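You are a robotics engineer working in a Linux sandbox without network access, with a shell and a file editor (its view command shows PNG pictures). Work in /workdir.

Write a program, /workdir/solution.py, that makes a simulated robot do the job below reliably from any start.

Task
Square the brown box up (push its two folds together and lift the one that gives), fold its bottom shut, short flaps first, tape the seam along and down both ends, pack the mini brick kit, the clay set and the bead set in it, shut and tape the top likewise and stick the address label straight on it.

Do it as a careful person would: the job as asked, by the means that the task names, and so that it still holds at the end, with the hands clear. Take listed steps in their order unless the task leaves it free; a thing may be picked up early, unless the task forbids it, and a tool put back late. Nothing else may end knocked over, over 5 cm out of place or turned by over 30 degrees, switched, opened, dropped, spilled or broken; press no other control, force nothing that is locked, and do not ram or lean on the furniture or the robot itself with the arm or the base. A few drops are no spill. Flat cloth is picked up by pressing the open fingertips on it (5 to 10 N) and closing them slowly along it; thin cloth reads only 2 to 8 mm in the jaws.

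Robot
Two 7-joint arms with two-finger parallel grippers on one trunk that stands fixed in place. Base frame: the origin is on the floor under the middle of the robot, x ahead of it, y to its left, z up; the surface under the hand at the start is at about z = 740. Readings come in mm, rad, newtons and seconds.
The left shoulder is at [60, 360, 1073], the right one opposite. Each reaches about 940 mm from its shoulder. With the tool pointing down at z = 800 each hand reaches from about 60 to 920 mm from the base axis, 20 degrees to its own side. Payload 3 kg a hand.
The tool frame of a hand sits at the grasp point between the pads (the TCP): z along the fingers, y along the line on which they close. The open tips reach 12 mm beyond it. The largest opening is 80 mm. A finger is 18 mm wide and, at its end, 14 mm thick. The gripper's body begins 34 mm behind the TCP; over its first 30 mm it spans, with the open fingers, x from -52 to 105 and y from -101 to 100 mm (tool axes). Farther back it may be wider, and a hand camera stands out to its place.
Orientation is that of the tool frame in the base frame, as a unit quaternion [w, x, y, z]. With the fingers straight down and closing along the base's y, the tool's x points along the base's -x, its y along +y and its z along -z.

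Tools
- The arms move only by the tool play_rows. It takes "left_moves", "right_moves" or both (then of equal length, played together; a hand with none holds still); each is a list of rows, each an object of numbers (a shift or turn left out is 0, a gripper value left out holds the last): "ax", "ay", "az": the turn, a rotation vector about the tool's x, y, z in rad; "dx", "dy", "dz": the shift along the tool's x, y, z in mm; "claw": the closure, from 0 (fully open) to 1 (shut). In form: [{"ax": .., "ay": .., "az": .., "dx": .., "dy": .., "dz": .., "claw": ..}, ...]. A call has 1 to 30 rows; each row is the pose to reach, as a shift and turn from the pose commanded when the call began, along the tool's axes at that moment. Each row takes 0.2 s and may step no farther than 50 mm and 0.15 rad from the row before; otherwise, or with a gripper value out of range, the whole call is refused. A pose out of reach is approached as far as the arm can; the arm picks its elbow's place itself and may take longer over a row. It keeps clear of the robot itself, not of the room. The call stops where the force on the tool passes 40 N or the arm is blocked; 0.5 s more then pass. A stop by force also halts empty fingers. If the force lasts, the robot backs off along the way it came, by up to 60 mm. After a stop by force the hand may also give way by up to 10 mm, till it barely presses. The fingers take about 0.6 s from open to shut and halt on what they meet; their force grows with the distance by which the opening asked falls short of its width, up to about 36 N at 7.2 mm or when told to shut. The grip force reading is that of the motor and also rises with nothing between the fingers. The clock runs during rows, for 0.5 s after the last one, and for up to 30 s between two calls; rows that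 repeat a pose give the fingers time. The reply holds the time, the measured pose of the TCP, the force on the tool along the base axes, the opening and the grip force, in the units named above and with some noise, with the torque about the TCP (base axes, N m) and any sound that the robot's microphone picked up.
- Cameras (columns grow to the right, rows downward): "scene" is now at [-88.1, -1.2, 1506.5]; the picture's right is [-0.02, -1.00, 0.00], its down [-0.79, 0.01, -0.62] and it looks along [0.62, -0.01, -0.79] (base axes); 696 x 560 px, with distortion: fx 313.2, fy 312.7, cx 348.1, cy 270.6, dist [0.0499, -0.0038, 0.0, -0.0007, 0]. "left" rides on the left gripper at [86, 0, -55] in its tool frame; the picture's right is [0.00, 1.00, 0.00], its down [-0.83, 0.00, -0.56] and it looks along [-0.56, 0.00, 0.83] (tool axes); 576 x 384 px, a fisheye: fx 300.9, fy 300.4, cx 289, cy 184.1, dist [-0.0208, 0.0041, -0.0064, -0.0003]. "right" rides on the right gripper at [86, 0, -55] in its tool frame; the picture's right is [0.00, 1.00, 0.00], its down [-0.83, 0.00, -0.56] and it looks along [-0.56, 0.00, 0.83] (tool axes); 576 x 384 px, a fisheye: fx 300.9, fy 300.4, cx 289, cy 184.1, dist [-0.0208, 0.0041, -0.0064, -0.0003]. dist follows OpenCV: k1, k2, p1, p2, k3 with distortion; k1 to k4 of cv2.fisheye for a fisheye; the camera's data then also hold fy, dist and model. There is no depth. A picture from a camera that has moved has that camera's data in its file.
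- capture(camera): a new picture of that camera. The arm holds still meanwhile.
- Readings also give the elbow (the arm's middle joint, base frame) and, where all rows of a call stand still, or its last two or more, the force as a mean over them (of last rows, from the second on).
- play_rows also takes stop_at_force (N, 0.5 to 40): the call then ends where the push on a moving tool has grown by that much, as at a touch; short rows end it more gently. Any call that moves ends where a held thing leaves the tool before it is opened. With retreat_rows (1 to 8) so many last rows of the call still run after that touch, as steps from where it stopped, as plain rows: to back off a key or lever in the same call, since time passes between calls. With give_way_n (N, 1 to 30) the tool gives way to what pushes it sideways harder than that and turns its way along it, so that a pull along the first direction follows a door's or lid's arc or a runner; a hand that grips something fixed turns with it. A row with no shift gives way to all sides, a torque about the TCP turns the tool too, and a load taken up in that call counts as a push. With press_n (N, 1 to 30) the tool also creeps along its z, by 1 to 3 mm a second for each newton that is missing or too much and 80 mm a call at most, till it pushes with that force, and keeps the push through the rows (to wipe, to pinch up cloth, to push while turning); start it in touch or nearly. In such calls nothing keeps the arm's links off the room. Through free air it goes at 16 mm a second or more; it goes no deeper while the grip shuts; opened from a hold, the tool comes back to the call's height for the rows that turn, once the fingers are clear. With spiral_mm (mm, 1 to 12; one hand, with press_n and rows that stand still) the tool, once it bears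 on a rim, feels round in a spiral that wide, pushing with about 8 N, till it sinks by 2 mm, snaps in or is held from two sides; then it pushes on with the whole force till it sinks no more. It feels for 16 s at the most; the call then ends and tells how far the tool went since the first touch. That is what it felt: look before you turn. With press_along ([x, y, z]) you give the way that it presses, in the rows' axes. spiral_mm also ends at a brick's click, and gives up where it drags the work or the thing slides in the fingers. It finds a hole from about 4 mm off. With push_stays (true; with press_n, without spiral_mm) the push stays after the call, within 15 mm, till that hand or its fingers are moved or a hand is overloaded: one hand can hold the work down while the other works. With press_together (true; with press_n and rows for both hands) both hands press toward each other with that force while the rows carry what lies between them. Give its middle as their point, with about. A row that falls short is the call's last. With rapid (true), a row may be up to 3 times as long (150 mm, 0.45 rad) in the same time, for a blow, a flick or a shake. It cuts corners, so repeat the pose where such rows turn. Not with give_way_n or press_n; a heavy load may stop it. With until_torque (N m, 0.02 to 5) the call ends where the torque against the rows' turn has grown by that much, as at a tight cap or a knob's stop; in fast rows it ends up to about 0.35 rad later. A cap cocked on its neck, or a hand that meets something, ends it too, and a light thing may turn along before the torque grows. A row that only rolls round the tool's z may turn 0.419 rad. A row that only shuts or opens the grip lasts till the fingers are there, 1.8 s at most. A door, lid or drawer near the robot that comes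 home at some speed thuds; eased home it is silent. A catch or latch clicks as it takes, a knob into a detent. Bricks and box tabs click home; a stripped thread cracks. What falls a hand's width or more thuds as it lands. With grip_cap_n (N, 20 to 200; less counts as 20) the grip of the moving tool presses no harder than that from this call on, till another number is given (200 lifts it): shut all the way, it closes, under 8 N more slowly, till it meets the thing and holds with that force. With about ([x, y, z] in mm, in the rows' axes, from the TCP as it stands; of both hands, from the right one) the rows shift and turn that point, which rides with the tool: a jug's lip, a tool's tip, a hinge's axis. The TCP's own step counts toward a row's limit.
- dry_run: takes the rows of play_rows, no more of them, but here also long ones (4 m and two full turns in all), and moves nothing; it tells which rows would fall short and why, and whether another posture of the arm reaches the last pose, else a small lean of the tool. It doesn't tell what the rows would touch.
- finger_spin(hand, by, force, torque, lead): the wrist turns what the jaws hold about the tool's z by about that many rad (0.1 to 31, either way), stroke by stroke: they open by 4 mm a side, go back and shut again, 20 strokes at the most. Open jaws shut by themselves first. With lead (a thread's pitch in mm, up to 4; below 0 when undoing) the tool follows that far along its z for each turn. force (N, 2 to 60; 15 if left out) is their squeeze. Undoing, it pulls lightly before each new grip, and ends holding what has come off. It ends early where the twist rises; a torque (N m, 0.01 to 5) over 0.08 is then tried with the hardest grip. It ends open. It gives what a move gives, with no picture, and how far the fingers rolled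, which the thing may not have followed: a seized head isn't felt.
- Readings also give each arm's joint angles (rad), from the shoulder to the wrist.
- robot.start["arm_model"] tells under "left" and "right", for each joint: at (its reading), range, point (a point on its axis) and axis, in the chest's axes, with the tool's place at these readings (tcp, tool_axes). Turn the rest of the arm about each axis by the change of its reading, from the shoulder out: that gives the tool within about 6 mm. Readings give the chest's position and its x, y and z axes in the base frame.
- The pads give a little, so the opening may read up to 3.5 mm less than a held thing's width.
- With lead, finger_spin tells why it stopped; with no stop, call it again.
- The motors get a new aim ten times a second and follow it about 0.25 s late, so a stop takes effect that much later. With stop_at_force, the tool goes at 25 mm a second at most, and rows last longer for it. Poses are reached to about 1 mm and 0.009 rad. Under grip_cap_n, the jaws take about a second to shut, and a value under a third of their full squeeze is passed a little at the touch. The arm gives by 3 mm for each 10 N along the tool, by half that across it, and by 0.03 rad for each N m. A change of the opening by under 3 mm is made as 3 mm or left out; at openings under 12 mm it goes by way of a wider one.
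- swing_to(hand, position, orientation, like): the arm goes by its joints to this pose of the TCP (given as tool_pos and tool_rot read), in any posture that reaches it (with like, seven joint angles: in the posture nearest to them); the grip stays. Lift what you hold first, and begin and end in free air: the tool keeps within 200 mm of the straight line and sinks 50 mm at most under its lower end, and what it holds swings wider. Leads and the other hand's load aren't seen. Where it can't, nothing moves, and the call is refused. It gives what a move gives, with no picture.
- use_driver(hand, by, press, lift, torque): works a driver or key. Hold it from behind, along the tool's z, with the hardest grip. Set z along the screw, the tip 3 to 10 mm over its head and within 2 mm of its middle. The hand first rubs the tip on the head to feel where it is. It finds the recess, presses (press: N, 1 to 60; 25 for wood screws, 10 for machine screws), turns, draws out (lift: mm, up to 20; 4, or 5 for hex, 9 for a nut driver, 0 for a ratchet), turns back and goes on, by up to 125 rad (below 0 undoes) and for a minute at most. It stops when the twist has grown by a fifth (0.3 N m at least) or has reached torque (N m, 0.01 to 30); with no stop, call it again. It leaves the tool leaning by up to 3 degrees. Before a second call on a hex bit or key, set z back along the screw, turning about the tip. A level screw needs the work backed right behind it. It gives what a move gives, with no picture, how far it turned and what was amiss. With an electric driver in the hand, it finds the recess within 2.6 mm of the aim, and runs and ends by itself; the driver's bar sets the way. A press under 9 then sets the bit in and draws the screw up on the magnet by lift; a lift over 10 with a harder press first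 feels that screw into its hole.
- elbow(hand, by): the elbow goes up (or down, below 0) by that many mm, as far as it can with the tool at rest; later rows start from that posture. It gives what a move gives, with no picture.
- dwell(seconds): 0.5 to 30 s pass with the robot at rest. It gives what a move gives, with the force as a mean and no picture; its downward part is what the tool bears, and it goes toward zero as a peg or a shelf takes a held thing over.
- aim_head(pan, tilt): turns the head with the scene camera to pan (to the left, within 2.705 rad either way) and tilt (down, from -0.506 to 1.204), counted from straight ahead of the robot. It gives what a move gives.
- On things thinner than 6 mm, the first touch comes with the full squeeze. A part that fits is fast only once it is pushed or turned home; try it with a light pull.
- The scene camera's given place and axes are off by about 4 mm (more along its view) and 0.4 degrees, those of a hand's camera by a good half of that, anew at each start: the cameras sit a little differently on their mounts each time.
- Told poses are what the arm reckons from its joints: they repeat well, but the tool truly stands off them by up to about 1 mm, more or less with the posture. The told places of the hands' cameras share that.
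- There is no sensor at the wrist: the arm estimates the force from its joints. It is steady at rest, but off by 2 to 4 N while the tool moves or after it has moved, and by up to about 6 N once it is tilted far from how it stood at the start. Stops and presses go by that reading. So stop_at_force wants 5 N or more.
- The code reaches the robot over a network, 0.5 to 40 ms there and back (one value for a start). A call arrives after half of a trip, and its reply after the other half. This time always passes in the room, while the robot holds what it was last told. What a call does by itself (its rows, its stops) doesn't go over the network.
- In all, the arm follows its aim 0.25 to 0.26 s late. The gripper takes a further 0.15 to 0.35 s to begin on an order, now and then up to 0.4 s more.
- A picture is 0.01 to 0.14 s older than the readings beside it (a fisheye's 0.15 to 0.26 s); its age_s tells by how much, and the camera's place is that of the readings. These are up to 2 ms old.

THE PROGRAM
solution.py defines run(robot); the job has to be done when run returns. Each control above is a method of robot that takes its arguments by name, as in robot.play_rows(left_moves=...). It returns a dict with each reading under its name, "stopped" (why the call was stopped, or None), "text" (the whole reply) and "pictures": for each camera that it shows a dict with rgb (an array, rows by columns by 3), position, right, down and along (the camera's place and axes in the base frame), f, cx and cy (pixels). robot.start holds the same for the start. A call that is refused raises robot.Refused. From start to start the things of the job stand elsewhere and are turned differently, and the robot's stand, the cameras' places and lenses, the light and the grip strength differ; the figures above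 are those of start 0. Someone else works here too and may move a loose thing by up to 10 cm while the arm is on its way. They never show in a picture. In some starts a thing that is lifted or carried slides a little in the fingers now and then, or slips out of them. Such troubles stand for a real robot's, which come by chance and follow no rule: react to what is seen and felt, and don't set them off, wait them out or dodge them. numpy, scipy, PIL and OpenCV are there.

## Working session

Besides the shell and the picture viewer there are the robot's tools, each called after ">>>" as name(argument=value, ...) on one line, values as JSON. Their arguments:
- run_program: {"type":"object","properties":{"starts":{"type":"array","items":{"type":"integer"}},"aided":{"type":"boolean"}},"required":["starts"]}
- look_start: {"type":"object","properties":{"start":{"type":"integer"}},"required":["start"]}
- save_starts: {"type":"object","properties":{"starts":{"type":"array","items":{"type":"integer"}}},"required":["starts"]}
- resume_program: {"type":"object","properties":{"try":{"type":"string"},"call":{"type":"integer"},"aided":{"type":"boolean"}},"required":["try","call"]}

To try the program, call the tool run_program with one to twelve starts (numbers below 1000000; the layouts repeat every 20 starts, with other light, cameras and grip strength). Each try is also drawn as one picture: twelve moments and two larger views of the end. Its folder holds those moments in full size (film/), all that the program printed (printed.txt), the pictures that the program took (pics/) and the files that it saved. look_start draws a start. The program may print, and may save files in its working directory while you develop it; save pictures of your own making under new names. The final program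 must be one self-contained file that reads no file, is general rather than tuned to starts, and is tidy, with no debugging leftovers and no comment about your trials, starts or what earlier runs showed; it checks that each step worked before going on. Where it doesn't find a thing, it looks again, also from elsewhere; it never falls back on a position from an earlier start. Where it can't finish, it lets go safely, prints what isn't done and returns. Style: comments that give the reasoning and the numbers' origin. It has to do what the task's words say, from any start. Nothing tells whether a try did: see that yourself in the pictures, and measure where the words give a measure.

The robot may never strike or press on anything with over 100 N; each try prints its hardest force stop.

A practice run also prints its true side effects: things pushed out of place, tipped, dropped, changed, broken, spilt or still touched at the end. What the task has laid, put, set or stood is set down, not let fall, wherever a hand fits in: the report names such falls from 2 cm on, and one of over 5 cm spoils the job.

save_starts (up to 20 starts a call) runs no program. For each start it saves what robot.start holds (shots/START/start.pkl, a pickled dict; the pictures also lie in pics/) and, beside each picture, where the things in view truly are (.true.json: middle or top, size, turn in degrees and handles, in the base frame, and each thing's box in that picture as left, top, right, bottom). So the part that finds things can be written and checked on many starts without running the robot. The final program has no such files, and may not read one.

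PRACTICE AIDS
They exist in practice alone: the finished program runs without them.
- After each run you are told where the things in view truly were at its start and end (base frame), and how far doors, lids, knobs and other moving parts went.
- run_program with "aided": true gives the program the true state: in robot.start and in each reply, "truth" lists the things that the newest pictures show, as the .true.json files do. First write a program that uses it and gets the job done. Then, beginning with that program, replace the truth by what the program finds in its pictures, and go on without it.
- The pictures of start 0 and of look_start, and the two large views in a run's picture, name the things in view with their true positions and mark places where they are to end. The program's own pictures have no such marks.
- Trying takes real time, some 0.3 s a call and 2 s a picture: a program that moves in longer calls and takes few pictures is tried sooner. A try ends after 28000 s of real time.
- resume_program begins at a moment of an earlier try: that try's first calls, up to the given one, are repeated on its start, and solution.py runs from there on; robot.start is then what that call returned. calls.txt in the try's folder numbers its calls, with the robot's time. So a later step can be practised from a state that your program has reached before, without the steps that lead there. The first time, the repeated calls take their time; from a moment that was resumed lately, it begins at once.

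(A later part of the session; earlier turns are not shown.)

```bash
cd /workdir; sed -n 1,330p src/8_job.py
```

```text
# ---------------------------------------------------------------------------------- the job
GIVE = 0.62   # mm by which the two hands together give way to each newton between them
GENTLE = 24   # N of grip for the sets, whose card gives from about 35 N on


class Job:
    """The steps of the task.  Each looks again before it touches, and checks what it has done."""

    def __init__(self, robot):
        self.rig = Rig(robot)
        self.flat = FlatBox()
        self.sets = [set_of(name) for name in SETS]  # those that are not packed yet
        self.gun = Thing("tape gun", "red", GUN_RED, GUN_BODY)
        self.label, self.leaflet = Label(), Leaflet()
        self.box = self.edge = None
        self.gun_home = None  # where the gun belongs, while it is away from there
        self.unloaded = {}  # each hand's force reading in free air
        self.held = {}      # for a hand that holds something: the way back to that thing's place

    @property
    def fixed(self):
        return [thing for thing in (self.gun, self.label, self.leaflet) if thing.place is not None]

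    @property
    def box_thing(self):
        return self.box.obstacle() if self.box else self.flat

    @property
    def plan(self):
        return Planner(self.rig, self.edge, self.gun, self.fixed, self.sets)

    # ------------------------------------------------------------------------------ looking
    def home(self, *hands, shift=(0, 0, 0)):
        self.rig.enter({hand: [shifted(HOME[hand], shift)] for hand in hands or HANDS}, claw=0)

    def search(self, things):
        """Looks for the things from above, and from other places till they are all found.  Gives the last views."""
        for shift in ((0, 0, 0), (-90, 70, 40), (90, -70, 40), (0, -260, 0), (0, 220, 0)):
            self.home(shift=shift)
            views = self.rig.look("scene", *HANDS)
            things = [thing for thing in things if not thing.find(views)]
            if not set(things) - {self.leaflet}:
                return views
        raise Trouble(f"the {things[0].name} was not found")

    def survey(self):
        """Finds everything.  The far scene camera errs by up to 20 mm, so it is first made to agree with the hands'."""
        self.rig.call("aim_head", pan=-0.25, tilt=0.95)
        scene, *near = self.search([self.flat])
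        places = [self.flat.place for views in ([scene], near) if self.flat.find(views)]
        if len(places) == 2:
            self.rig.shifts["scene"] = self.rig.shifts.get("scene", 0.0) + (places[1] - places[0]) * (1, 1, 0)
        self.edge = table_edge(self.search([self.flat, *self.sets, self.gun, self.label, self.leaflet])[0])

    def still_there(self, thing, *cameras):
        """Looks from close by.  Tells whether the thing is near enough to where it was for the hands to go on."""
        before = thing.place
        if not thing.find(self.rig.look(*cameras)):
            self.search([thing])
            return False
        return apart(thing.place, before) < 18

    def see_box(self, before=None, loose=5.0):
        """Measures the box from above, with a hand's camera on either side of it.  `before` is what to expect."""
        before = before or self.box
        for shift in ((0, 0, 0), (-60, 50, 50), (60, -50, 50)):
            self.rig.enter({hand: [shifted(vantage(before.place, hand), shift)] for hand in HANDS}, claw=0)
            views = self.rig.look("scene", *HANDS)
            box, match = before.refit(views, loose=loose)
            for dx, dy in sorted(itertools.product(range(-100, 101, 50), repeat=2), key=norm)[1:]:
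                if match > 0.6:
                    break
                box, match = max((box, match), before.moved(before.place + (dx, dy, 0)).refit(views, 30, loose),
                                 key=lambda pair: pair[1])
            if match > 0.5:
                self.box = box
                return
        raise Trouble("the box does not stand as it should")

    def box_stayed(self):
        """A look from where the hands are.  That sees too little to measure by, but shows if the box was moved."""
        box, match = self.box.refit(self.rig.look("scene", *HANDS), 15)
        return match > 0.4 and apart(box.place, self.box.place) < 14

    # ------------------------------------------------------------------------------ the sets
    def take(self, thing, onward):
        """Picks a set up with the hand that can also follow onward(grasp).  Gives the hand and its grasp."""
        rig, (width, height) = self.rig, SETS[thing.name][2:]
        for _ in range(5):
            others = Obstacles([other for other in self.sets + self.fixed + [self.box_thing] if other is not thing])
            options = []
            for hand, end in itertools.product(HANDS, (1, -1)):
                grasp, room = set_grasp(thing, thing.place, end, others)
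                pose = grasp_at(thing.place, grasp)
                path = [pose, raised(pose, 1010), *onward(grasp)]
                paths = alone(hand, path + [rig.overhead(hand, path[-1])])
                options.append((min(self.plan.ease(paths), 0.3) + min(room - 4, 0) / 10, hand, grasp, paths))
            _, hand, grasp, paths = max(options, key=lambda option: option[0])
            rig.enter(paths, claw=1 - (width + 14) / 80)
            with contextlib.suppress(Stopped):
                if not self.close_in(thing, hand, grasp):
                    continue
                pose = grasp_at(thing.place, grasp)
                rig.move({hand: [raised(pose, TABLE + 56), pose]}, stop_at_force=12)
                rig.grip(hand, 1, GENTLE)
                rig.go({hand: shifted(pose, Z * 30)}, 10)
                if height - 6 < rig.opening(hand) < width + 6:  # after a fall it may lie on its side
                    self.held[hand] = [raised(pose, 900), pose]
                    return hand, grasp
                if rig.opening(hand) > 8:
                    rig.go({hand: pose}, 10)
                    self.let_go(hand, 14)
            rig.go({hand: shifted(rig.aim[hand], Z * 75)})
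            self.search([thing])
        raise Trouble(f"the {thing.name} could not be picked up")

    def close_in(self, thing, hand, grasp):
        """Comes down on a set, looking till just before the fingers reach it.  Tells whether it stayed in its place."""
        for height, cameras, options in ((120, ("scene", hand), {}), (62, (hand,), {"stop_at_force": 12})):
            self.rig.move({hand: [peering(grasp_at(thing.place, grasp), height)]}, **options)
            if not self.still_there(thing, *cameras):
                return False
        return True

    def let_go(self, hand, room):
        """Opens the fingers by `room` mm."""
        self.rig.grip(hand, max(0, 1 - (self.rig.opening(hand) + room) / 80), GENTLE)
        self.held.pop(hand, None)

    def check_grip(self, hand, thing):
        """Fingers that have lost their load shut all the way."""
        if self.rig.opening(hand) < 8:
            del self.held[hand]
            raise Trouble(f"the {thing.name} slipped out of the fingers")

    def set_down(self, hand, way, room):
        """Carries what a hand holds along a way that ends on the table, and lets go when the table bears it."""
        rig, pose = self.rig, way[-1]
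        way = way[:-1] + [shifted(pose, Z * 16)]
        level = [raised(rig.aim[hand], way[0][0][2]), raised(way[0], rig.aim[hand][0][2])]
        if rig.choices({hand: level + way}, staying=[hand])[0][0] < 0.03:
            rig.enter({hand: way})
            level = []
        rig.move({hand: level + way[:1]}, 35)
        rig.move({hand: way[1:]}, 20)
        rig.feel(lambda height: {hand: shifted(pose, Z * height)}, lambda: rig.force(hand)[2], 5, (13, 10, 7, 4, 2, 0, -2, -4))
        self.let_go(hand, room)
        rig.go({hand: shifted(pose, Z * 100)}, 30)

    def make_room(self, points, *coming):
        """Sets aside the sets that lie among the points, or that a box in a coming place would hem in."""
        boxes = [box.obstacle() for box in coming]
        for thing in self.sets:
            if self.plan.in_the_way(thing, points, boxes):
                place = self.plan.aside(thing, points, boxes + [self.box_thing])
                hand, grasp = self.take(thing, lambda grasp: [grasp_at(place, grasp)])
                self.set_down(hand, [raised(grasp_at(place, grasp), 875), grasp_at(place, grasp)], 14)
                thing.place = place

    def splay(self):
        rig = self.rig
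        self.approach(lambda: both(splay(self.box)), 0.5)
        poses = splay(self.box)
        rig.move(both(poses[:3]), 25)
        rig.move(both(poses[3:]), 7)
        self.box = self.box.with_flaps(0, -87)

    def pack_set(self):
        rig, thing = self.rig, self.sets[0]
        self.see_box()

        def lowered(grasp, height):
            """The hand over the box, turned whichever way round is nearer to how it picks the set up."""
            return min((into_box(self.box, thing.name, grasp, end, height) for end in (1, -1)),
                       key=lambda pose: round(-pose[1][:, 0] @ grasp_at(thing.place, grasp)[1][:, 0], 1))

        hand, grasp = self.take(thing, lambda grasp: [lowered(grasp, 190), lowered(grasp, 0)])

        def over(height):
            return {hand: lowered(grasp, height)}

        try:
            rig.move({hand: [raised(rig.aim[hand], 1010), raised(over(0)[hand], 1010)]}, 35)
            rig.go(over(75), 25)
            self.check_grip(hand, thing)
            rig.move(both([over(21)]), stop_at_force=10)
            rig.feel(over, lambda: rig.force(hand)[2], 5, (17, 13, 9, 6, 3, 1, -1, -3, -5))
            self.let_go(hand, 9)
        except Trouble:  # a set that slips out over the box may well have fallen into its place
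            rig.call("dwell", seconds=1)
            if rig.opening(hand) > 8:
                raise
            self.held.pop(hand, None)
            rig.move({hand: [raised(rig.aim[hand], 1010), raised(over(0)[hand], 1010)]})
        rig.go(over(110), 25)
        if not self.box.holds(thing, rig.look(hand)):
            raise Trouble(f"the {thing.name} is not seen in the box")
        self.sets.remove(thing)

    # ------------------------------------------------------------------------------ squaring
    def slide(self, goal):
        """Slides the flat box under the fingertips of both hands."""
        rig, place = self.rig, self.flat.place
        rig.enter(both([on_flat(place, 100), on_flat(place, 0), on_flat(goal, 0)]), claw=0.2)
        rig.go(on_flat(place, 100))
        if not self.still_there(self.flat, "scene", *HANDS):
            return
        place = self.flat.place
        rig.go(on_flat(place, 12), 30)
        height = rig.feel(lambda height: on_flat(place, height), lambda: min(rig.force(hand)[2] for hand in HANDS),
                          7, np.arange(6, -9, -1.5))
        if height is not None:
            rig.move(both([on_flat(place + (goal - place) * share, height) for share in (0.25, 0.5, 0.75, 1)]), 8)
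            self.flat.place = goal
        rig.go(on_flat(self.flat.place, 100), 25)
        self.still_there(self.flat, "scene", *HANDS)

    def reach_folds(self):
        """Brings the hands over the two folds, after making room for them."""
        for _ in range(6):
            place = self.plan.flat_place(self.flat.place)
            self.make_room(np.vstack([Planner.flat_points(place), Planner.slide_points(self.flat.place, place)]))
            if norm(place - self.flat.place) > 1:
                self.slide(place)
                continue
            self.rig.enter(squaring(place), claw=0.4)
            self.rig.go(folds(place, squeeze=-16, height=100))
            if self.still_there(self.flat, "scene", *HANDS):
                return
        raise Trouble("there is no room to square the box")

    def squeeze(self, u):
        """The force with which the hands press toward each other."""
        return (self.rig.force("left") - self.rig.force("right")) @ u / 2

    def open_up(self):
        """Pushes the folds together and lifts the right one, till the box stands open."""
        rig, place = self.rig, self.flat.place
        u, level = heading(place[2]), 0.0

        def hands(angle, overlap, height=0.0):
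            return folds(place, angle, overlap, level + height)

        def span():
            return (rig.pose("left")[0] - rig.pose("right")[0]) @ u

        # The crease is only 3.5 mm over the table, so the table's own height is felt first.
        rig.move(both([hands(FLAT_ANGLE, -20, height) for height in (25, 6)]), 25)
        rig.feel(lambda height: {"left": hands(FLAT_ANGLE, -20, height)["left"]}, lambda: rig.force("left")[2], 5,
                 np.arange(2.5, -6, -1.5))
        level = rig.pose("left")[0][2] + 0.8 - hands(FLAT_ANGLE, -20)["left"][0][2]
        for force in (28, 33, 37):
            rig.go(hands(FLAT_ANGLE, -16), 3)
            free = self.squeeze(u)
            overlap = rig.feel(lambda overlap: hands(FLAT_ANGLE, overlap), lambda: self.squeeze(u), 8, np.arange(-2, 21, 3.0))
            if overlap is None:
                raise Trouble("the hands did not meet the box's folds")
            touch = overlap - GIVE * (self.squeeze(u) - free)
            rig.go(hands(7, touch + GIVE * 10), 6)
            shut = span()
            rig.go(hands(7, touch + GIVE * force), 4)  # the walls part at 13 to 24 N
            rig.move(both([hands(14, touch + GIVE * 17), hands(21, touch + GIVE * 10)]), 7)
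            if shut - span() > 7.5:  # the hands come 10 mm nearer on a box that opens, 5 mm on one that only tilts
                break
            rig.move(both([hands(7, touch + 3), hands(FLAT_ANGLE, touch + 3, 2)]), 8)
        else:
            raise Trouble("the box's folds did not give")
        rig.move(both([hands(angle, touch + np.interp(angle, (21, 45), (6, 1.5))) for angle in range(25, 91, 5)]), 10)

    def set_creases(self):
        """Shears the box well past square, so that its creases spring back to square and no farther."""
        rig, box = self.rig, opened(self.flat.place)
        rig.go({"right": overfold(box, -8)[0]}, 8)
        sunk = rig.feel(lambda sunk: {"right": overfold(box, sunk)[0]}, lambda: rig.force("right")[2], 8, np.arange(-4, 19, 2.0))
        rig.move({"left": stepping_back(rig.aim["left"], box)}, 35)
        rig.move({"right": overfold(box, sunk or 0)}, 7)
        rig.call("dwell", seconds=6)
        way = overfold(box)
        rig.move({"right": way[::-1]}, 9)
        rig.move({"right": [shifted(way[0], Z * 10 - box.u * 12), shifted(way[0], Z * 130 - box.u * 30)]}, 25)
        self.see_box(box)

    # ------------------------------------------------------------------------------ turning the box
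    def approach(self, paths, claw, prepare=tuple):
        """Brings the hands to the start of paths(), and again if the box is then seen to have been moved.

        prepare() may put hands over that start beforehand, in postures of its choice; it gives their names.
        """
        for last in (False, True):
            planned = paths()
            self.make_room(sweep(planned))
            staying = prepare()
            self.rig.enter(planned, claw, [hand for hand in HANDS if hand not in staying], staying)
            self.rig.go({hand: path[0] for hand, path in planned.items()})
            if last or self.box_stayed():
                return
            self.see_box()

    def carry(self, planned):
        """Takes the box by its end walls and sets it down as planned."""
        rig = self.rig

        def renewed():
            return Carry(self.box, planned.goal, planned.roll)

        self.make_room(Planner.carry_points(planned))
        self.approach(lambda: renewed().whole(), Carry.CLAW)
        carry = renewed()
        rig.move(both(carry.arrive()), 25)
        gap = rig.feel(lambda gap: carry.hands(0, gap), lambda: self.squeeze(carry.box.u), 8, np.arange(4, -12, -1.5))
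        if gap is None:
            raise Trouble("the hands did not meet the box's ends")
        way = carry.travel(gap)
        try:
            rig.go(way[0], 20)
            rig.move(both(way), 25)
        except Stopped:  # a fall would knock the box out of square, so it goes back the way it came
            done = np.argmin([norm(poses["left"][1] - rig.aim["left"][1]) for poses in way[:-1]])
            rig.move(both(way[done::-1] + [carry.hands(0, gap, 12)]), 15)
            self.land(carry, 0, gap)
            raise
        self.land(carry, 1, gap)
        self.box = self.box.moved(carry.goal.place, carry.goal.tilt)
        self.see_box()

    def land(self, carry, share, gap):
        """Lowers the box till the table bears it, and lets go."""
        rig = self.rig
        rise = rig.feel(lambda rise: carry.hands(share, gap, rise), lambda: sum(rig.force(hand)[2] for hand in HANDS),
                        6, np.arange(6, -9, -2.0))
```

```bash
cd /workdir; sed -n 331,700p src/8_job.py
```

```text
        rise = (rise or 0) + 1
        rig.move(both([carry.hands(share, 3, rise), carry.hands(share, 12, rise)]), 4)
        rig.move(both(carry.leave(share)[1:]), 30)

    def turn_bottom_up(self):
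        self.carry(self.plan.to_bottom_work(self.box))

    def lay_down(self):
        self.carry(self.plan.to_side(self.box))

    def stand_up(self):
        self.carry(self.plan.to_upright(self.box))

    def bring_near(self):
        """Draws the upright box to its work place by one flap."""
        rig, goal = self.rig, self.plan.top_work(self.box)

        def way(hand, end):
            boxes = [self.box.moved(self.box.place + (goal.place - self.box.place) * share) for share in np.linspace(0, 1, 5)]
            return alone(hand, [pinch_flap(self.box, hand, end, 70)] + [pinch_flap(box, hand, end) for box in boxes])

        hand, end = max(itertools.product(HANDS, (1, -1)), key=lambda grip: self.plan.ease(way(*grip)))
        self.make_room(self.plan.work_points(goal), goal.with_flaps(0, -87))
        self.approach(lambda: way(hand, end), 0.3)
        path = way(hand, end)[hand]
        rig.move({hand: path[:2]}, 20)
        rig.grip(hand, 1)
        rig.move({hand: path[2:]}, 10)
        rig.grip(hand, 0.5)
        rig.go({hand: shifted(path[-1], Z * 70)}, 25)
        self.box = self.box.moved(goal.place)
        self.see_box()

    # ------------------------------------------------------------------------------ the flaps
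    def fold_short_flaps(self):
        """Folds both short flaps in as far as there is room under them, so that they stay down."""
        rig, empty = self.rig, self.box.tilt == 180
        if not empty:
            self.see_box()
        track = SHORT_TRACK + (DEEP_TRACK if empty else [(34, -16)])
        self.approach(lambda: both(short_flaps(self.box, track)), 0)
        poses = short_flaps(self.box, track)
        rig.move(both(poses[:2]), 25)
        rig.move(both(poses[2:]), 6)
        rig.call("dwell", seconds=1.5)
        rig.move(both(poses[:6:-1] + short_flaps(self.box, [(35, 0), (35, 60)])), 12)
        self.box.flaps[self.box.upper][:2] = 95 if empty else 67

    def hold_down(self, hand, pose, force, first=-3.0):
        """Lowers a hand toward pose(0) till it presses with that force.  It has to get there, within 5 mm."""
        rig, depth = self.rig, first
        while depth < 12:
            rig.go({hand: pose(depth)})
            missing = force - (rig.force(hand)[2] - self.unloaded[hand])
            if missing < 1.5:
                break
            depth += np.clip(0.25 * missing, 1, 2.5)  # the arm gives by about 0.25 mm a newton
        if abs(rig.pose(hand)[0][2] - pose(0)[0][2]) > 5:
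            raise Trouble("the flaps do not lie flat")
        return depth

    def unload(self, *hands):
        """Notes what the hands' force readings are in free air."""
        self.unloaded.update({hand: self.rig.force(hand)[2] for hand in hands})

    def press_far_flap(self):
        self.hold_down("right", lambda depth: far_flap(self.box, [(46, 14 - depth)])[0], 16, 6)

    def fold_long_flaps(self):
        rig = self.rig

        def left_first():
            """The left arm keeps its posture till the tape is on, so it chooses first."""
            rig.untangle(["right"])
            rig.enter(shutting(self.box, self.gun.place), 0, hands=["left"])
            return ["left"]

        self.see_box()
        self.approach(lambda: long_flaps(self.box), {"left": 0, "right": 0.7}, left_first)
        left, right = long_flaps(self.box).values()
        if self.box.splayed:
            count = len(SCOOP_TRACK) + 1
            rig.go({"left": left[1]}, 8)
            rig.move({"right": right[:3]}, 30)
            self.unload("right")
            rig.move({"right": right[3:count]}, 8)
            self.press_far_flap()
            rig.move({"left": left[count:count + 3]}, 25)
            self.unload("left")
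            self.take_over(left[count + 3:])
        else:
            count = len(LONG_TRACK)
            rig.move({"left": left[:2], "right": right[:2]}, 25)
            self.unload(*HANDS)
            rig.move({"left": left[2:count], "right": right[2:count]}, 6)
            self.press_far_flap()
            self.take_over(left[count:])

    def take_over(self, way):
        """The left hand brings the near flap down and takes the far one over from the right hand."""
        rig, box = self.rig, self.box
        rig.move({"left": way}, 8)
        depth = self.hold_down("left", lambda depth: near_flap(box, 90, depth), 15)
        rig.go({"right": shifted(rig.aim["right"], Z * 45 + box.v * 25)}, 12)
        self.hold_down("left", lambda depth: near_flap(box, 90, depth), 19, depth)
        box.flaps[box.upper] = 90
        # The box may have crept meanwhile, and tape takes only within about 15 mm of the seam.
        rig.enter({"right": [shifted(vantage(box.place, "right"), (70, 110, 30))]}, 0.2)
        seen, match = box.refit(rig.look("scene", "right"), spread=6.0, loose=0.5)
        if match > 0.5:
            self.box = seen

    # ------------------------------------------------------------------------------ taping
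    def take_gun(self, paths, staying=()):
        """Grips the gun by its handle, in a posture from which the right arm can follow paths()."""
        rig = self.rig
        for _ in range(5):
            rig.enter(paths(), 0.2, [hand for hand in HANDS if hand not in staying], staying)
            rig.go({"right": grasp_at(self.gun.place, (GUN_GRIP + Z * 110, lean(X)))})
            before = self.gun.place
            if not self.gun.find(rig.look("right")):
                rig.rise(["right"])
                self.gun.find(rig.look("right", "scene"))
                continue
            if apart(self.gun.place, before) > 18:
                continue
            # The fingers come down behind the roll and go up to it; 4 mm too far only shifts the gun.
            pose, ahead = grasp_at(self.gun.place, GUN_GRASP), heading(self.gun.place[2])
            try:
                rig.go({"right": shifted(pose, Z * 45 - ahead * 14)})
                rig.move({"right": [shifted(pose, -ahead * 14)]}, stop_at_force=12)
                rig.grip("right", 0.6)
                rig.go({"right": shifted(pose, ahead * 4)}, 4)
                rig.grip("right", 1)
            except Stopped:
                rig.grip("right", 0.2)
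                continue
            if abs(rig.opening("right") - 22) < 3:
                self.gun_home = self.gun.place if self.gun_home is None else self.gun_home
                back = gun_way(self.box, self.gun_home)[::-1]
                self.held["right"] = [raised(back[0], self.box.top[2] + 230), *back]
                rig.move({"right": gun_way(self.box, self.gun.place)[1:]}, 25)
                return
            rig.grip("right", 0.2)
        raise Trouble("the tape gun could not be picked up")

    def fetch_gun(self):
        self.take_gun(lambda: taping(self.box, self.gun.place), ["left"])

    def roller(self, along, up, facing, pitch, depth):
        """The gun's roller on the point (along, up) of a face, the hand aimed `depth` mm past it.

        `facing` is the way the face looks: 0 toward +u, 90 up, 180 toward -u.
        """
        normal = self.box.u * cosd(facing) + Z * sind(facing)
        return {"right": shifted(gun_pose(self.box, along, up, pitch), normal * (ROLLER_RADIUS - depth))}

    def gun_load(self):
        """Force and torque on the gun hand, each in units of its reading's scatter (1.3 N, 0.12 N m), and its opening."""
        return np.r_[self.rig.force("right") / 1.3, self.rig.torque("right") / 0.12, self.rig.opening("right")]

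    def roller_push(self, facing):
        """The push on the roller that best explains the change in force and torque.

        A weak grip is prised open by 4 N across the gun and then pushes no harder, so opening counts as push too.
        """
        normal, change = self.box.u * cosd(facing) + Z * sind(facing), self.gun_load() - self.rest
        lever = self.rig.aim["right"][1] @ GUN_GRASP[1].T @ (GUN_ROLLER - GUN_GRIP) / 1000
        per_newton = np.r_[normal / 1.3, np.cross(lever, normal) / 0.12]
        return change[:6] @ per_newton / (per_newton @ per_newton) + 2.5 * max(change[6] - 0.1, 0)

    def roll(self, stations, facing, start, force=7):
        """Feels for a face from the depth `start` on, then rolls through stations (along, up, pitch) with 7 N.

        The hand gives by 0.25 mm a newton, and by 1.1 mm more when the push is across the 190 mm long gun.
        """
        rig, depth = self.rig, start

        def give(pitch):
            return 0.25 + 1.1 * cosd(pitch + facing - 80) ** 2

        along, up, pitch = stations[0]
        for _ in range(14):
            rig.go(self.roller(along, up, facing, pitch, depth), 9)
            if self.roller_push(facing) > 5:
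                break
            depth += max(1.2, 2 * give(pitch))
        else:
            raise Trouble("the tape gun did not meet the box")
        touch = depth - give(pitch) * self.roller_push(facing)
        for along, up, pitch in stations:
            depth = touch + force * give(pitch)
            rig.go(self.roller(along, up, facing, pitch, depth), 9)
            touch += np.clip((force - self.roller_push(facing)) * give(pitch) * 0.5, -2, 1.2)
        return touch

    def start_tape(self):
        """Lays the tape up the first end and far enough along the seam to hold the flaps."""
        rig = self.rig
        rig.move({"right": gun_over(self.box)}, 35)
        rig.move(both([self.roller(-HALF_LONG, -LEG, 0, FIRST_PITCH, depth) for depth in (-30, -10)]), 25)
        if abs(rig.opening("right") - 22) > 2:
            raise Trouble("the tape gun has slipped in the fingers")
        self.rest, rig.sounds = self.gun_load(), ""
        touch = self.roll([(-HALF_LONG, up, FIRST_PITCH) for up in np.linspace(-LEG, -4, 5)], 0, -6)
        if "rip" not in rig.sounds:  # tape rips off the roll only where it takes
            rig.go(self.roller(-HALF_LONG, -4, 0, FIRST_PITCH, -30), 15)
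            raise Trouble("the tape did not take on the box's end")
        # Pressed round the corner, the roller would catch on the ends of the long flaps.
        rig.move(both([self.roller(-HALF_LONG, -3, 0, FIRST_PITCH, touch)]
                      + [self.roller(touch - HALF_LONG, 0, facing, FIRST_PITCH - facing / 5, -1)
                         for facing in (10, 35, 62, 90)]), 6)
        self.touch = self.roll([(along, 0, 68) for along in (-117, -110, -103, -96)], 90, -0.5, 10)

    def make_way(self):
        """The tape holds the flaps now, so the left hand moves off the seam and only keeps the box in place."""
        rig, box = self.rig, self.box
        rig.move({"left": [shifted(rig.aim["left"], Z * 16), beside_seam(box, 18), beside_seam(box, 8)]}, 12)
        self.unload("left")
        self.hold_down("left", lambda depth: beside_seam(box, -depth), 16)

    def finish_tape(self):
        rig = self.rig
        touch = self.roll([(along, 0, np.interp(along, (-96, 118), (68, 40))) for along in np.linspace(-96, 118, 13)],
                          90, self.touch + 2, 9)
        rig.move(both([self.roller(HALF_LONG, -touch, facing, np.interp(facing, (90, 180), (40, LAST_PITCH)), -depth)
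                       for facing, depth in ((90, 0), (115, 1), (145, 3), (180, 4))]
                      + [self.roller(HALF_LONG, -10, 180, LAST_PITCH, -4)]), 6)
        self.rest, rig.sounds = self.gun_load(), ""
        self.touch = self.roll([(HALF_LONG, up, LAST_PITCH) for up in np.linspace(-10, -LEG, 5)], 180, -2)

    def cut_tape(self):
        """Tips the gun till its blade cuts.  Tape rips off the roll only while it takes, so that sound is the check."""
        rig, box = self.rig, self.box
        laid, rig.sounds = "rip" in rig.sounds, ""
        for pitch in (16, 24, *range(30, 66, 5)):
            rig.go(self.roller(HALF_LONG, -LEG, 180, pitch, self.touch + 3))
            if "snap" in rig.sounds or self.roller_push(180) > 15:
                break
        rig.go(self.roller(HALF_LONG, -LEG, 180, pitch, -40), 12)
        rig.go({"right": raised(gun_way(box, self.gun_home)[-1], box.top[2])}, 25)
        rig.go({"left": beside_seam(box, 60)}, 15)
        if not laid:
            raise Trouble("the tape did not take all the way")

    def return_gun(self):
        """Puts the gun back where it was taken from, also when it has fallen on the way."""
        if self.gun_home is None:
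            return
        if "right" not in self.held and apart(self.gun.place, self.gun_home) > 25:
            self.take_gun(lambda: alone("right", gun_way(self.box, self.gun.place) + gun_way(self.box, self.gun_home)[::-1]))
        if "right" in self.held:
            self.check_grip("right", self.gun)
            self.set_down("right", self.held["right"][1:], 42)
        self.gun.place = self.gun_home
        self.gun_home = None

    # ------------------------------------------------------------------------------ the label
    def peel_label(self):
        """Takes the label off its feeder.  Gives the hand that holds it and the way round that hand is."""
        rig = self.rig
        self.see_box()
        for _ in range(5):
            hand, side = max(itertools.product(HANDS, (1, -1)), key=lambda grip: (grip[0] == "left") * 0.01 + min(
                self.plan.ease(alone(grip[0], peeling(self.label.place, grip[1]))), 0.1))
            way = peeling(self.label.place, side)
            rig.enter(alone(hand, way), 0.6)
            rig.go({hand: way[0]})
            if not self.still_there(self.label, hand):
                continue
            way = peeling(self.label.place, side)
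            rig.move({hand: way[:4]}, 12)
            rig.grip(hand, 1)
            rig.move({hand: way[4:7]}, 8)
            rig.move({hand: way[7:]}, 25)
            if self.label.gone(rig.look(hand)):
                return hand, side
            rig.grip(hand, 0.6)
        raise Trouble("the label could not be taken off its feeder")

    def stick_label(self):
        rig = self.rig
        hand, side = self.peel_label()
        way = laying(self.box, hand, side)
        rig.enter(alone(hand, way))
        rig.move({hand: way[:2]}, 30)
        rig.move({hand: way[2:8]}, 6)
        rig.call("dwell", seconds=1)
        rig.grip(hand, 0.9)
        rig.move({hand: way[8:]}, 5)

    def press_label(self):
        """Dabs the label on all over with 10 N.  A stroke would drag the box along."""
        rig, box = self.rig, self.box

        def way(hand, end):
            return alone(hand, [on_label(box, end, along, height) for along, height in ((0, 25), (-45, 0), (45, 0))])

        hand, end = max(itertools.product(HANDS, (1, -1)), key=lambda grip: self.plan.ease(way(*grip)))
        rig.enter(way(hand, end), 0.5)
        rig.move({hand: [on_label(box, end, 0, height) for height in (25, 6)]}, 25)
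        self.unload(hand)
        depth = self.hold_down(hand, lambda depth: on_label(box, end, 0, -depth), 10)
        for claw, stops in ((0.5, (-24, -46, 24, 46)), (0.95, (38, 0, -38))):
            rig.go({hand: shifted(rig.aim[hand], Z * 10)}, 10)
            rig.grip(hand, claw)
            for along in stops:
                rig.move({hand: [raised(rig.aim[hand], box.top[2] + 20)]
                          + [on_label(box, end, along, height) for height in (8, 4, 2, 0, -depth / 2, -depth, -depth)]}, 12)
        rig.go({hand: shifted(rig.aim[hand], Z * 40)}, 20)

    def check_label(self):
        self.see_box()
        box = self.box
        stuck = Thing("address label", "white", [self.label.shape[0] + Z * (2 * HALF_HIGH - FEEDER_HEIGHT)])
        stuck.place = goal = vec(*label_middle(box)[:2], box.place[2])
        if not stuck.find(self.rig.look("scene", *HANDS)) or norm((stuck.place - goal)[:2]) > 25:
            raise Trouble("the label is not seen in its place on the box")
        if abs(wrap(stuck.place[2] - goal[2], 180)) > 5:
            raise Trouble("the label is not straight")

    # ------------------------------------------------------------------------------ the whole
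    def stages(self):
        """What has to be done, and the steps that do it.  A stage that fails is begun again."""
        tape = [self.fold_long_flaps, self.fetch_gun, self.start_tape, self.make_way, self.finish_tape, self.cut_tape]
        return [("find the things", [self.survey]),
                ("square the box up", [self.reach_folds, self.open_up, self.set_creases]),
                ("turn its bottom up", [self.turn_bottom_up]),
                ("fold the bottom's short flaps", [self.fold_short_flaps]),
                ("shut and tape the bottom", tape), ("put the tape gun back", [self.return_gun]),
                ("lay the box down", [self.lay_down]), ("stand it up", [self.stand_up]),
                ("draw it near", [self.bring_near]), ("open its top wide", [self.splay]),
                *[(f"pack the {name}", [self.pack_set]) for name in SETS],
                ("fold the top's short flaps", [self.fold_short_flaps]),
                ("shut and tape the top", tape), ("put the tape gun back", [self.return_gun]),
                ("stick the label on", [self.stick_label]),
                ("press the label on", [self.press_label, self.check_label])]

    def clear_hands(self):
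        """Lifts the hands off the work, puts back what they hold and opens them."""
        rig = self.rig
        for hand in HANDS:
            with contextlib.suppress(Trouble, rig.robot.Refused):
                rig.go({hand: shifted(rig.pose(hand), Z * 30)}, 10)
                rig.rise([hand])
                if hand in self.held and rig.opening(hand) > 8:
                    self.set_down(hand, self.held[hand], 14)
                self.let_go(hand, 80)

    def look_again(self):
        """After a failure nothing is taken to be where it was."""
        self.search([self.gun] + [self.flat] * (self.box is None))
        self.return_gun()
        if self.box:
            self.see_box(loose=25)
        self.search(self.sets)

    def work(self):
        stages = self.stages()
        for done, (what, steps) in enumerate(stages):
            for attempt in range(3):
                try:
                    if attempt:
                        self.look_again()
                    for step in steps:
                        step()
                    break
                except (Trouble, self.rig.robot.Refused) as trouble:
                    print(f"Could not {what}: {trouble}.")
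                    self.clear_hands()
```

```bash
cd /workdir; sed -n 700,710p src/8_job.py; cat src/5_paths.py
```

```text
                    self.clear_hands()
            else:
                print("Not done: " + "; ".join(what for what, _ in stages[done:]) + ".")
                return
        print("The box is packed, taped and labelled.")


def run(robot):
    Job(robot).work()
# ---------------------------------------------------------------------------------- the paths
# Each function gives poses, most of them for both hands as {hand: [pose, ...]}.  The planner checks
# the very poses that are played later.
TOE, HEEL = vec(-9, 0, 12), vec(9, 0, 12)  # the fingertips' edges away from the camera and on its side
SIDES = {"left": 1, "right": -1}           # the left hand takes the box's +u end and its near side
HOME = {"left": (vec(490, 120, 1120), lean(X, -20)), "right": (vec(500, -440, 1120), lean(X, -20))}


class Laden(dict):
    """Paths on which both hands hold one load, so that neither arm may get stuck."""


def both(poses):
    """From a list of {hand: pose} to {hand: list of poses}."""
    return {hand: [pose[hand] for pose in poses] for hand in poses[0]}


def alone(hand, path):
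    """Paths for one hand at work and the other 300 mm or more to its side."""
    other = HANDS[1 - HANDS.index(hand)]
    outward = SIDES[other] * Y
    crowding = max((p - HOME[other][0]) @ outward for p, _ in path) + 300
    return {hand: path, other: [shifted(HOME[other], outward * max(crowding, 0))] * len(path)}


def vantage(place, hand):
    """A hand beside a place, from where its camera looks down on it."""
    x = min(place[0] + 55, 540)
    return vec(x, place[1] + SIDES[hand] * 240, 1130), lean(X, (place[0] + 55 - x) / 6 - 20)


def folds(place, angle=FLAT_ANGLE, squeeze=0.0, height=0.0):
    """Fingers at the two folds of the flat box at `place`, as it opens to a parallelogram of `angle`.

    A push on a board's outer corner holds the box shut, one on the crease opens it.  So the left
    fingers lean forward and put their edge on the crease, 3.5 mm over the table, and the right ones
    lean back, off the lower corner.  The right fold rises straight up and the left one is pushed under
    it, so that the hands and the box keep to the patch of table that the flat box covered.  Meanwhile
    it is held just off the table, on which it would wedge.  From 80 degrees on, the left wall leans on that
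    gripper's body instead of its fingers, so that the box is past upright (about 103 degrees) at `angle` 90.
    """
    u = heading(place[2])
    height += np.interp(angle, (7, 14, 45, 80), (0, 4, 4, 0))
    left = vec(place[0], place[1], TABLE + height) + u * (FLAT_LONG - min(170 * (1 - cosd(angle)), 130) - squeeze / 2)
    tip = float(np.interp(angle, (35, 70), (8, 28)))  # keeps the gripper's body off the rising wall
    back, below = (float(np.interp(angle, (10, 45, 90), values)) for values in ((10, 0, 0), (7, 7, 12)))
    span = 240 + 170 * cosd(angle) + 2 * BOARD * sind(angle) + 10 * sind(back) - squeeze
    return {"left": put(left + Z * (0.7 + 18 * sind(tip)), lean(-u, tip), TOE),
            "right": put(left - u * span + Z * (BOARD + 170 * sind(angle) - below), lean(u, -back), TOE)}


def on_flat(place, height):
    """Both hands' fingertips over the flat box's walls, to slide it by."""
    u = heading(place[2])
    return {hand: put(vec(place[0], place[1], TABLE + 10 + height) + s * u * 110, lean(-s * u), 12 * Z)
            for hand, s in SIDES.items()}


def opened(place):
    """Where `folds` leaves the box."""
    centre = vec(place[0], place[1], 0) + heading(place[2]) * (FLAT_LONG - 130 - HALF_LONG)
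    return Box((centre[0], centre[1], place[2]), 90)


def overfold(box, sunk=0.0):
    """The right hand's body rides on the top wall and shears the lying box over to 135 degrees.

    It begins `sunk` mm lower than the top of the square box, as the walls already lean.
    """
    foot = vec(box.place[0], box.place[1], TABLE) - box.u * (HALF_LONG - BOARD)
    heights = np.interp(range(0, 41, 5), (0, 25, 40), (139 - sunk, 135, 126))
    return [(foot + box.u * (2.5 * tip - 13) + Z * up, lean(box.u, -tip)) for tip, up in zip(range(0, 41, 5), heights)]


def stepping_back(pose, box):
    """The left hand's way out from under the leaning box."""
    return [shifted(pose, box.u * 30 + Z * 15), shifted(pose, box.u * 110 + Z * 270)]


def squaring(place):
    """The hands' whole way from over the flat box till its creases are set."""
    paths = both([folds(place, squeeze=-16, height=height) for height in (110, 0)]
                 + [folds(place, angle) for angle in range(15, 91, 15)])
    shear, away = overfold(opened(place)), stepping_back(paths["left"][-1], opened(place))
    return {"left": paths["left"] + away + away[-1:] * len(shear), "right": paths["right"] + shear[:1] * 2 + shear}


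class Carry:
    """The box between the fingertips of both hands, on its way from one place and tilt to another.

    The hands lean in by 43 degrees, the least that keeps their bodies off the end walls, and roll with
    the box about its long axis.  `spot` is the point of the end wall that they hold (across, along the
    tube): as high as it can be at both ends of the way, which keeps the hands above the other things.
    """

    SPOTS = {(90, 180): (-35, -15), (180, 90): (-35, -15), (90, 0): (-45, 26)}
    CLAW = 0.62
    LIFT = TABLE + 255  # turning, the flaps' corners sweep a circle of 163 mm, which has to pass over the feeder

    def __init__(self, box, goal, roll):
        self.box, self.goal, self.roll = box, goal, roll
        self.spot = self.SPOTS[box.tilt, goal.tilt]

    def hands(self, share, gap, rise=0.0, height=None):
        """Both hands when that share of the way is done, `gap` off the walls."""
        centre = self.box.centre + (self.goal.centre - self.box.centre) * share
        centre[2] = (centre[2] if height is None else height) + rise
        u = heading(self.box.place[2] + (self.goal.place[2] - self.box.place[2]) * share)
        tilt = (self.goal.tilt - self.box.tilt) * share
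        point = centre + turn(u, self.box.tilt + tilt) @ (np.cross(u, Z) * self.spot[0] + Z * self.spot[1])
        return {hand: put(point + s * u * (HALF_LONG + gap), turn(u, self.roll + tilt) @ lean(-s * u, 43), TOE)
                for hand, s in SIDES.items()}

    def arrive(self):
        return [self.hands(0, 45, 110), self.hands(0, 16, 25), self.hands(0, 8)]

    def travel(self, gap):
        return [self.hands(share, gap, height=self.LIFT) for share in np.linspace(0, 1, 7)] + [self.hands(1, gap, 12)]

    def leave(self, share):
        return [self.hands(share, 12), self.hands(share, 18, 25), self.hands(share, 45, 110)]

    def whole(self):
        return Laden(both(self.arrive() + self.travel(0) + self.leave(1)))


def first_hold(place):
    """The hands' way to the ends of the box that was squared at `place`."""
    box = opened(place)
    return Laden(both(Carry(box, box.moved(box.place, 180), -20).arrive()))


def pinch_flap(box, hand, end, height=0.0):
    """A hand astride the upper edge of its own long flap of the upright box, the camera toward one end."""
    return (box.centre - SIDES[hand] * box.v * (HALF_WIDE - BOARD / 2) + Z * (LONG_HINGE + FLAP - 10 + height),
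            lean(end * box.u))


def on_flap(angle, radius, thickness=BOARD / 2):
    """(inward, up) from a flap's crease to a point on its outer face, when it is folded in by `angle`."""
    return radius * sind(angle) - thickness * cosd(angle), radius * cosd(angle) + thickness * sind(angle)


def short_flaps(box, track):
    """Open hands, upright, whose inner fingers follow a track (inward, up) from the short flaps' creases."""
    crease = box.centre + Z * SHORT_HINGE
    return [{hand: put(crease + s * box.u * (HALF_LONG - BOARD / 2 - inward) + Z * up, lean(box.v), vec(0, -s * 54, 12))
             for hand, s in SIDES.items()} for inward, up in track]


def far_flap(box, track):
    """The right hand, whose fingertips follow a track (inward, up) from the far long flap's crease.

    It leans away more and more, which leaves the left hand room to come down on the seam.
    """
    crease = box.centre + Z * LONG_HINGE + box.v * (HALF_WIDE - BOARD / 2) - box.u * 55
    return [put(crease - box.v * inward + Z * up, lean(-box.v, np.interp(inward, (-30, 30), (30, 42))), TOE)
            for inward, up in track]


# Fingertips go round with a flap instead of sliding on it: rubber on card grips too well to slide under load.
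SHORT_TRACK = [(-20, 125), (-9, 55), (8, 54), (22, 46), (33, 30), (37, 12), (37, 0), (35, -12)]
DEEP_TRACK = [(33, -24), (30, -30), (26, -33), (22, -35)]  # on to 170 degrees: a crease gives back 42 % of its fold
LONG_TRACK = [(-45, 115), (-9, 58), (10, 56), (28, 45), (42, 25), (46, 9)]
# A splayed flap is taken from below: the fingertips come in so low that they miss its edge, then rise under it.
SCOOP_TRACK = [(-110, 110), (-102, -24), (-73, -24)] + [on_flap(angle, radius) for angle, radius in (
    (-92, 73), (-74, 73), (-56, 73), (-38, 72), (-20, 68), (-2, 62))] + LONG_TRACK[2:]


def splay(box):
    """Both hands bend the long flaps outward from inside, and then rise off them.

    They begin leaning, which keeps the wrists apart, and end upright, which keeps the cameras off the flaps.
    """
    track = [(-60, 170, 16), (14, 115, 16), (13, 56, 16)]
    track += [(*on_flap(-angle, np.interp(angle, (10, 60), (54, 46)), -2), max(0, 16 - angle / 3))
              for angle in (10, 30, 50, 70, 90, 110, 130, 145)]
    crease = box.centre + Z * LONG_HINGE
    return [{hand: put(crease - s * box.v * (HALF_WIDE - BOARD / 2 - inward) + Z * up, lean(s * box.v, tip), HEEL)
             for hand, s in SIDES.items()} for inward, up, tip in track + [(-34, -24, 0), (-40, -5, 0), (-40, 60, 0)]]


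def over_short_flaps(box, height):
    """The open left hand with a finger on the end of each short flap, leaning away from the far side."""
    return put(box.centre + Z * (SHORT_HINGE + height) - box.v * 42, lean(box.v, 20), TOE)


def near_flap(box, angle, press=0.0):
    """The open left hand with one finger on the near long flap and one past its edge, as the flap stands at `angle`.

    When the flap is down, the second finger lies on the far flap, so one hand holds both.  The hand
    leans to the near side by 38 degrees, under the right arm that will reach across for the taping.
    """
    crease = box.centre + Z * (LONG_HINGE - press) - box.v * (HALF_WIDE - BOARD / 2) - box.u * 52
    across, normal = box.v * sind(angle) + Z * cosd(angle), Z * sind(angle) - box.v * cosd(angle)
    y = box.u * cosd(20) + across * sind(20)
    z = lean(box.v * cosd(20) - box.u * sind(20), 38)[:, 2]
    z = unit(z - y * (y @ z))
    x = np.cross(y, z)
    radius = np.interp(angle, (-108, -30, 0, 45, 90), (96, 86, 80, 84, 93))  # the first finger stays 12 mm inside the edge
    return put(crease + across * radius + normal * (BOARD / 2 + 9 * abs(x @ normal)), np.column_stack([x, y, z]), 12 * Z)


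def near_way(box):
    """The left hand's way to the near flap, standing or splayed, and round with it till it is nearly down."""
    if not box.splayed:
        poses = [near_flap(box, angle) for angle in (-8, 12, 34, 52, 52, 64, 75, 85)]
        return [shifted(poses[0], Z * 50 - box.v * 25)] + poses
    poses = [near_flap(box, angle) for angle in (-108, *range(-90, 76, 15), 85)]
    return [shifted(poses[0], Z * 135 - box.v * 35), shifted(poses[0], -box.v * 30)] + poses


def long_flaps(box):
    """The right hand folds the far flap and holds it while the left one brings the near flap down.

    The empty box would slide away from one hand, so standing flaps are begun together.  Splayed ones
    take turns, and the left hand holds the short flaps down till the far one lies on them.
    """
    right, left = far_flap(box, LONG_TRACK), near_way(box)
    if box.splayed:
        right = far_flap(box, SCOOP_TRACK[:1] + SCOOP_TRACK)
        left = [over_short_flaps(box, height) for height in [55] + [0] * len(SCOOP_TRACK) + [110]] + left
    return {"left": left, "right": right + right[-1:] * (len(left) - len(right))}


def beside_seam(box, height):
    """The left hand on the near flap, clear of the 60 mm wide gun that runs along the seam."""
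    return put(box.top - box.v * 58 + box.u * 10 + Z * height, lean(box.v, 45), HEEL)


# The gun's weight can turn it in the fingers till its handle lies under the camera, 18.5 degrees from
# square.  So it is taken with the hand already leaning that way.
GUN_GRASP = (GUN_GRIP, lean(X, 17.5))
LEG = 49  # the tape goes this far down each end: nearly half-way, where the other side's tape ends
# Tape takes from about 4 N on, and a weak grip is prised open by 0.65 N m.  On the first end the gun
# hangs, and the finger at its roll braces it.  On the last end it lies as flat as the gripper's body
# allows over the table, which makes the push's lever short.
FIRST_PITCH, LAST_PITCH = 86, 8


def gun_pose(box, along, up, pitch):
    """The hand that holds the gun with its roller's axis `along` the seam (from the middle) and `up` from the top.

    The gun runs from the +u end to the -u end.  `pitch` is the angle between its handle and that way.
    """
    x, y = box.u * cosd(pitch) - Z * sind(pitch), box.u * sind(pitch) + Z * cosd(pitch)
    R = np.column_stack([x, y, np.cross(x, y)])
    return box.top - box.u * along + Z * up + R @ (GUN_GRASP[0] - GUN_ROLLER), R @ GUN_GRASP[1]


def grasp_at(place, grasp):
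    """A pose given in a thing's axes, when that thing lies at `place`."""
    R = turn(Z, place[2])
    return vec(place[0], place[1], TABLE) + R @ grasp[0], R @ grasp[1]


def gun_level(box, along, beyond, height):
    """The gun as it is carried, `beyond` the seam.

    Its handle lies on the lower finger and its roll leans on the upper one, so friction need not bear its 5 N.
    """
    position, R = gun_pose(box, along, 0, -15)
    return vec(*(position + box.v * beyond)[:2], height), R


def gun_way(box, place):
    """The hand that holds the gun, from its place till it is turned up, as low over the table as the hand can be."""
    take = grasp_at(place, GUN_GRASP)
    return [take, shifted(take, Z * 45), gun_level(box, 200, 70, TABLE + 145)]


def gun_over(box):
    """The gun's way on from there: past the hand on the flaps, and down in front of the first end."""
    height = box.top[2] + 135
    return [gun_level(box, 200, 70, height), gun_level(box, -185, 50, height),
            shifted(gun_pose(box, -185, 80, 35), box.v * 25), gun_pose(box, -175, 10, FIRST_PITCH)]


def peering(pose, height):
    """A hand over its grasp on a set, but 25 mm along it, which brings the set's near end well into the camera's picture."""
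    return shifted(raised(pose, TABLE + height), pose[1][:, 0] * 25)


def set_grasp(thing, place, end, others):
    """How a set at `place` is held across its middle, with the camera toward one end; and the room that leaves.

    The big ones are held by only their top 11 mm, as that lets them reach farthest into the box.  The
    hand is rolled a little where that keeps its body off a neighbour.
    """
    width = SETS[thing.name][2]
    grasps = [(Z * up, turn(X, roll) @ lean(end * X))
              for up in ((26, 35) if thing.name == "bead set" else (41,)) for roll in (0, 6, -6)]
    poses = [grasp_at(place, grasp) for grasp in grasps]
    rooms = [min(others.room(swept([peering(pose, 62), pose], hand_points(width + 14))), 5) for pose in poses]
    return grasps[np.argmax(rooms)], max(rooms)


def into_box(box, name, grasp, end, height):
    """The hand that holds a set `height` over the place where it lets go.

    The gripper's body is wider than the box, so the two big sets are lowered till it meets the rim.
    They go side by side, with the hand rolled by 7 degrees so that the body's inner end dips into the
    box.  The small one goes across on top, between the ends of the short flaps, with the body inside.
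    """
    if name == "bead set":
        return vec(*box.place[:2], TABLE + 2 * BOARD + 40 + height) + grasp[0], lean(end * box.v)
    side = -1 if name == "brick kit" else 1
    return box.top + box.v * side * 28 + Z * (height - 42), turn(box.u, -7 * side) @ lean(end * box.u)


def gun_run(box):
    """The gun's way up the first end, along the seam and down the other end, roughly."""
    return [gun_pose(box, *stop) for stop in (
        (-165, -LEG, FIRST_PITCH), (-135, -LEG, FIRST_PITCH), (-135, 0, FIRST_PITCH), (-96, 12, 68), (-96, 12, 68),
        (123, 12, 40), (135, -10, LAST_PITCH), (135, -LEG, LAST_PITCH), (140, -LEG, 55), (175, -LEG, 55))]


def taping(box, gun, lead=()):
    """Both hands till the gun is back in its place.

    The left one follows `lead`, holds the flaps and later makes way; the right one fetches the gun and tapes.
    """
    fetch, run = gun_way(box, gun), gun_over(box) + gun_run(box)
    return {"left": [*lead] + [near_flap(box, 90)] * (len(fetch) + 9) + [beside_seam(box, 0)] * (len(fetch) + 6),
            "right": [raised(fetch[0], 1100)] * (len(lead) + 1) + fetch + run + fetch[::-1]}


def shutting(box, gun):
    """The left arm folds and holds the flaps in one posture; the right one has one for the flap and one for the gun."""
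    flaps = long_flaps(box)
    return [taping(box, gun, flaps["left"]), flaps]


PINCH = 16  # mm of the label that go between the pads, of the 24 that stand out from the feeder


def edge_on(tip, toward, pitch, side):
    """A hand with one finger over the other, its tip at `tip`, that points `pitch` below a level direction."""
    z, x = toward * cosd(pitch) - Z * sind(pitch), side * np.cross(Z, toward)
    return put(tip, np.column_stack([x, np.cross(z, x), z]), 12 * Z)


def peeling(place, side):
    """The hand's way to the label's free end, and off the feeder with it.

    It points 42 degrees down, which keeps its body off the table.  The fingertips come in from behind, rise as
    the label's end tips into the pads' plane (there they shut), and peel it up and toward its far end.
    """
    out = heading(place[2])
    tip = vec(place[0], place[1], TABLE + FEEDER_HEIGHT) + out * (LABEL_LENGTH / 2 - PINCH)
    return [edge_on(tip + out * back + Z * up, -out, 42, side) for back, up in (
        (40, 60), (40, 0), (0, 0), (-5, 17), (-10, 31), (-17, 48), (-25, 72), (-28, 120), (-28, 215))]


def label_middle(box):
    """The leaflet shows the label along the seam, in the middle of one flap."""
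    return box.top - box.v * 43


def laying(box, hand, side):
    """The label hangs from the fingers till its far end touches, and is laid back from there.

    After the eighth pose the fingers open and slip off its end.  At 55 degrees the gripper's body just
    passes the box's end.
    """
    back = SIDES[hand] * box.u
    return [edge_on(label_middle(box) + back * along + Z * up, -back, 55, side) for along, up in (
        (-20, 140), (-20, 100), (-18, 90), (-6, 82), (6, 70), (16, 56), (24, 42), (30, 27),
        (38, 23), (48, 22), (65, 24), (75, 60))]


def on_label(box, end, along, height):
    """Upright fingers, side by side across the label."""
    return put(label_middle(box) + box.u * along + Z * height, lean(end * box.u), 12 * Z)
```

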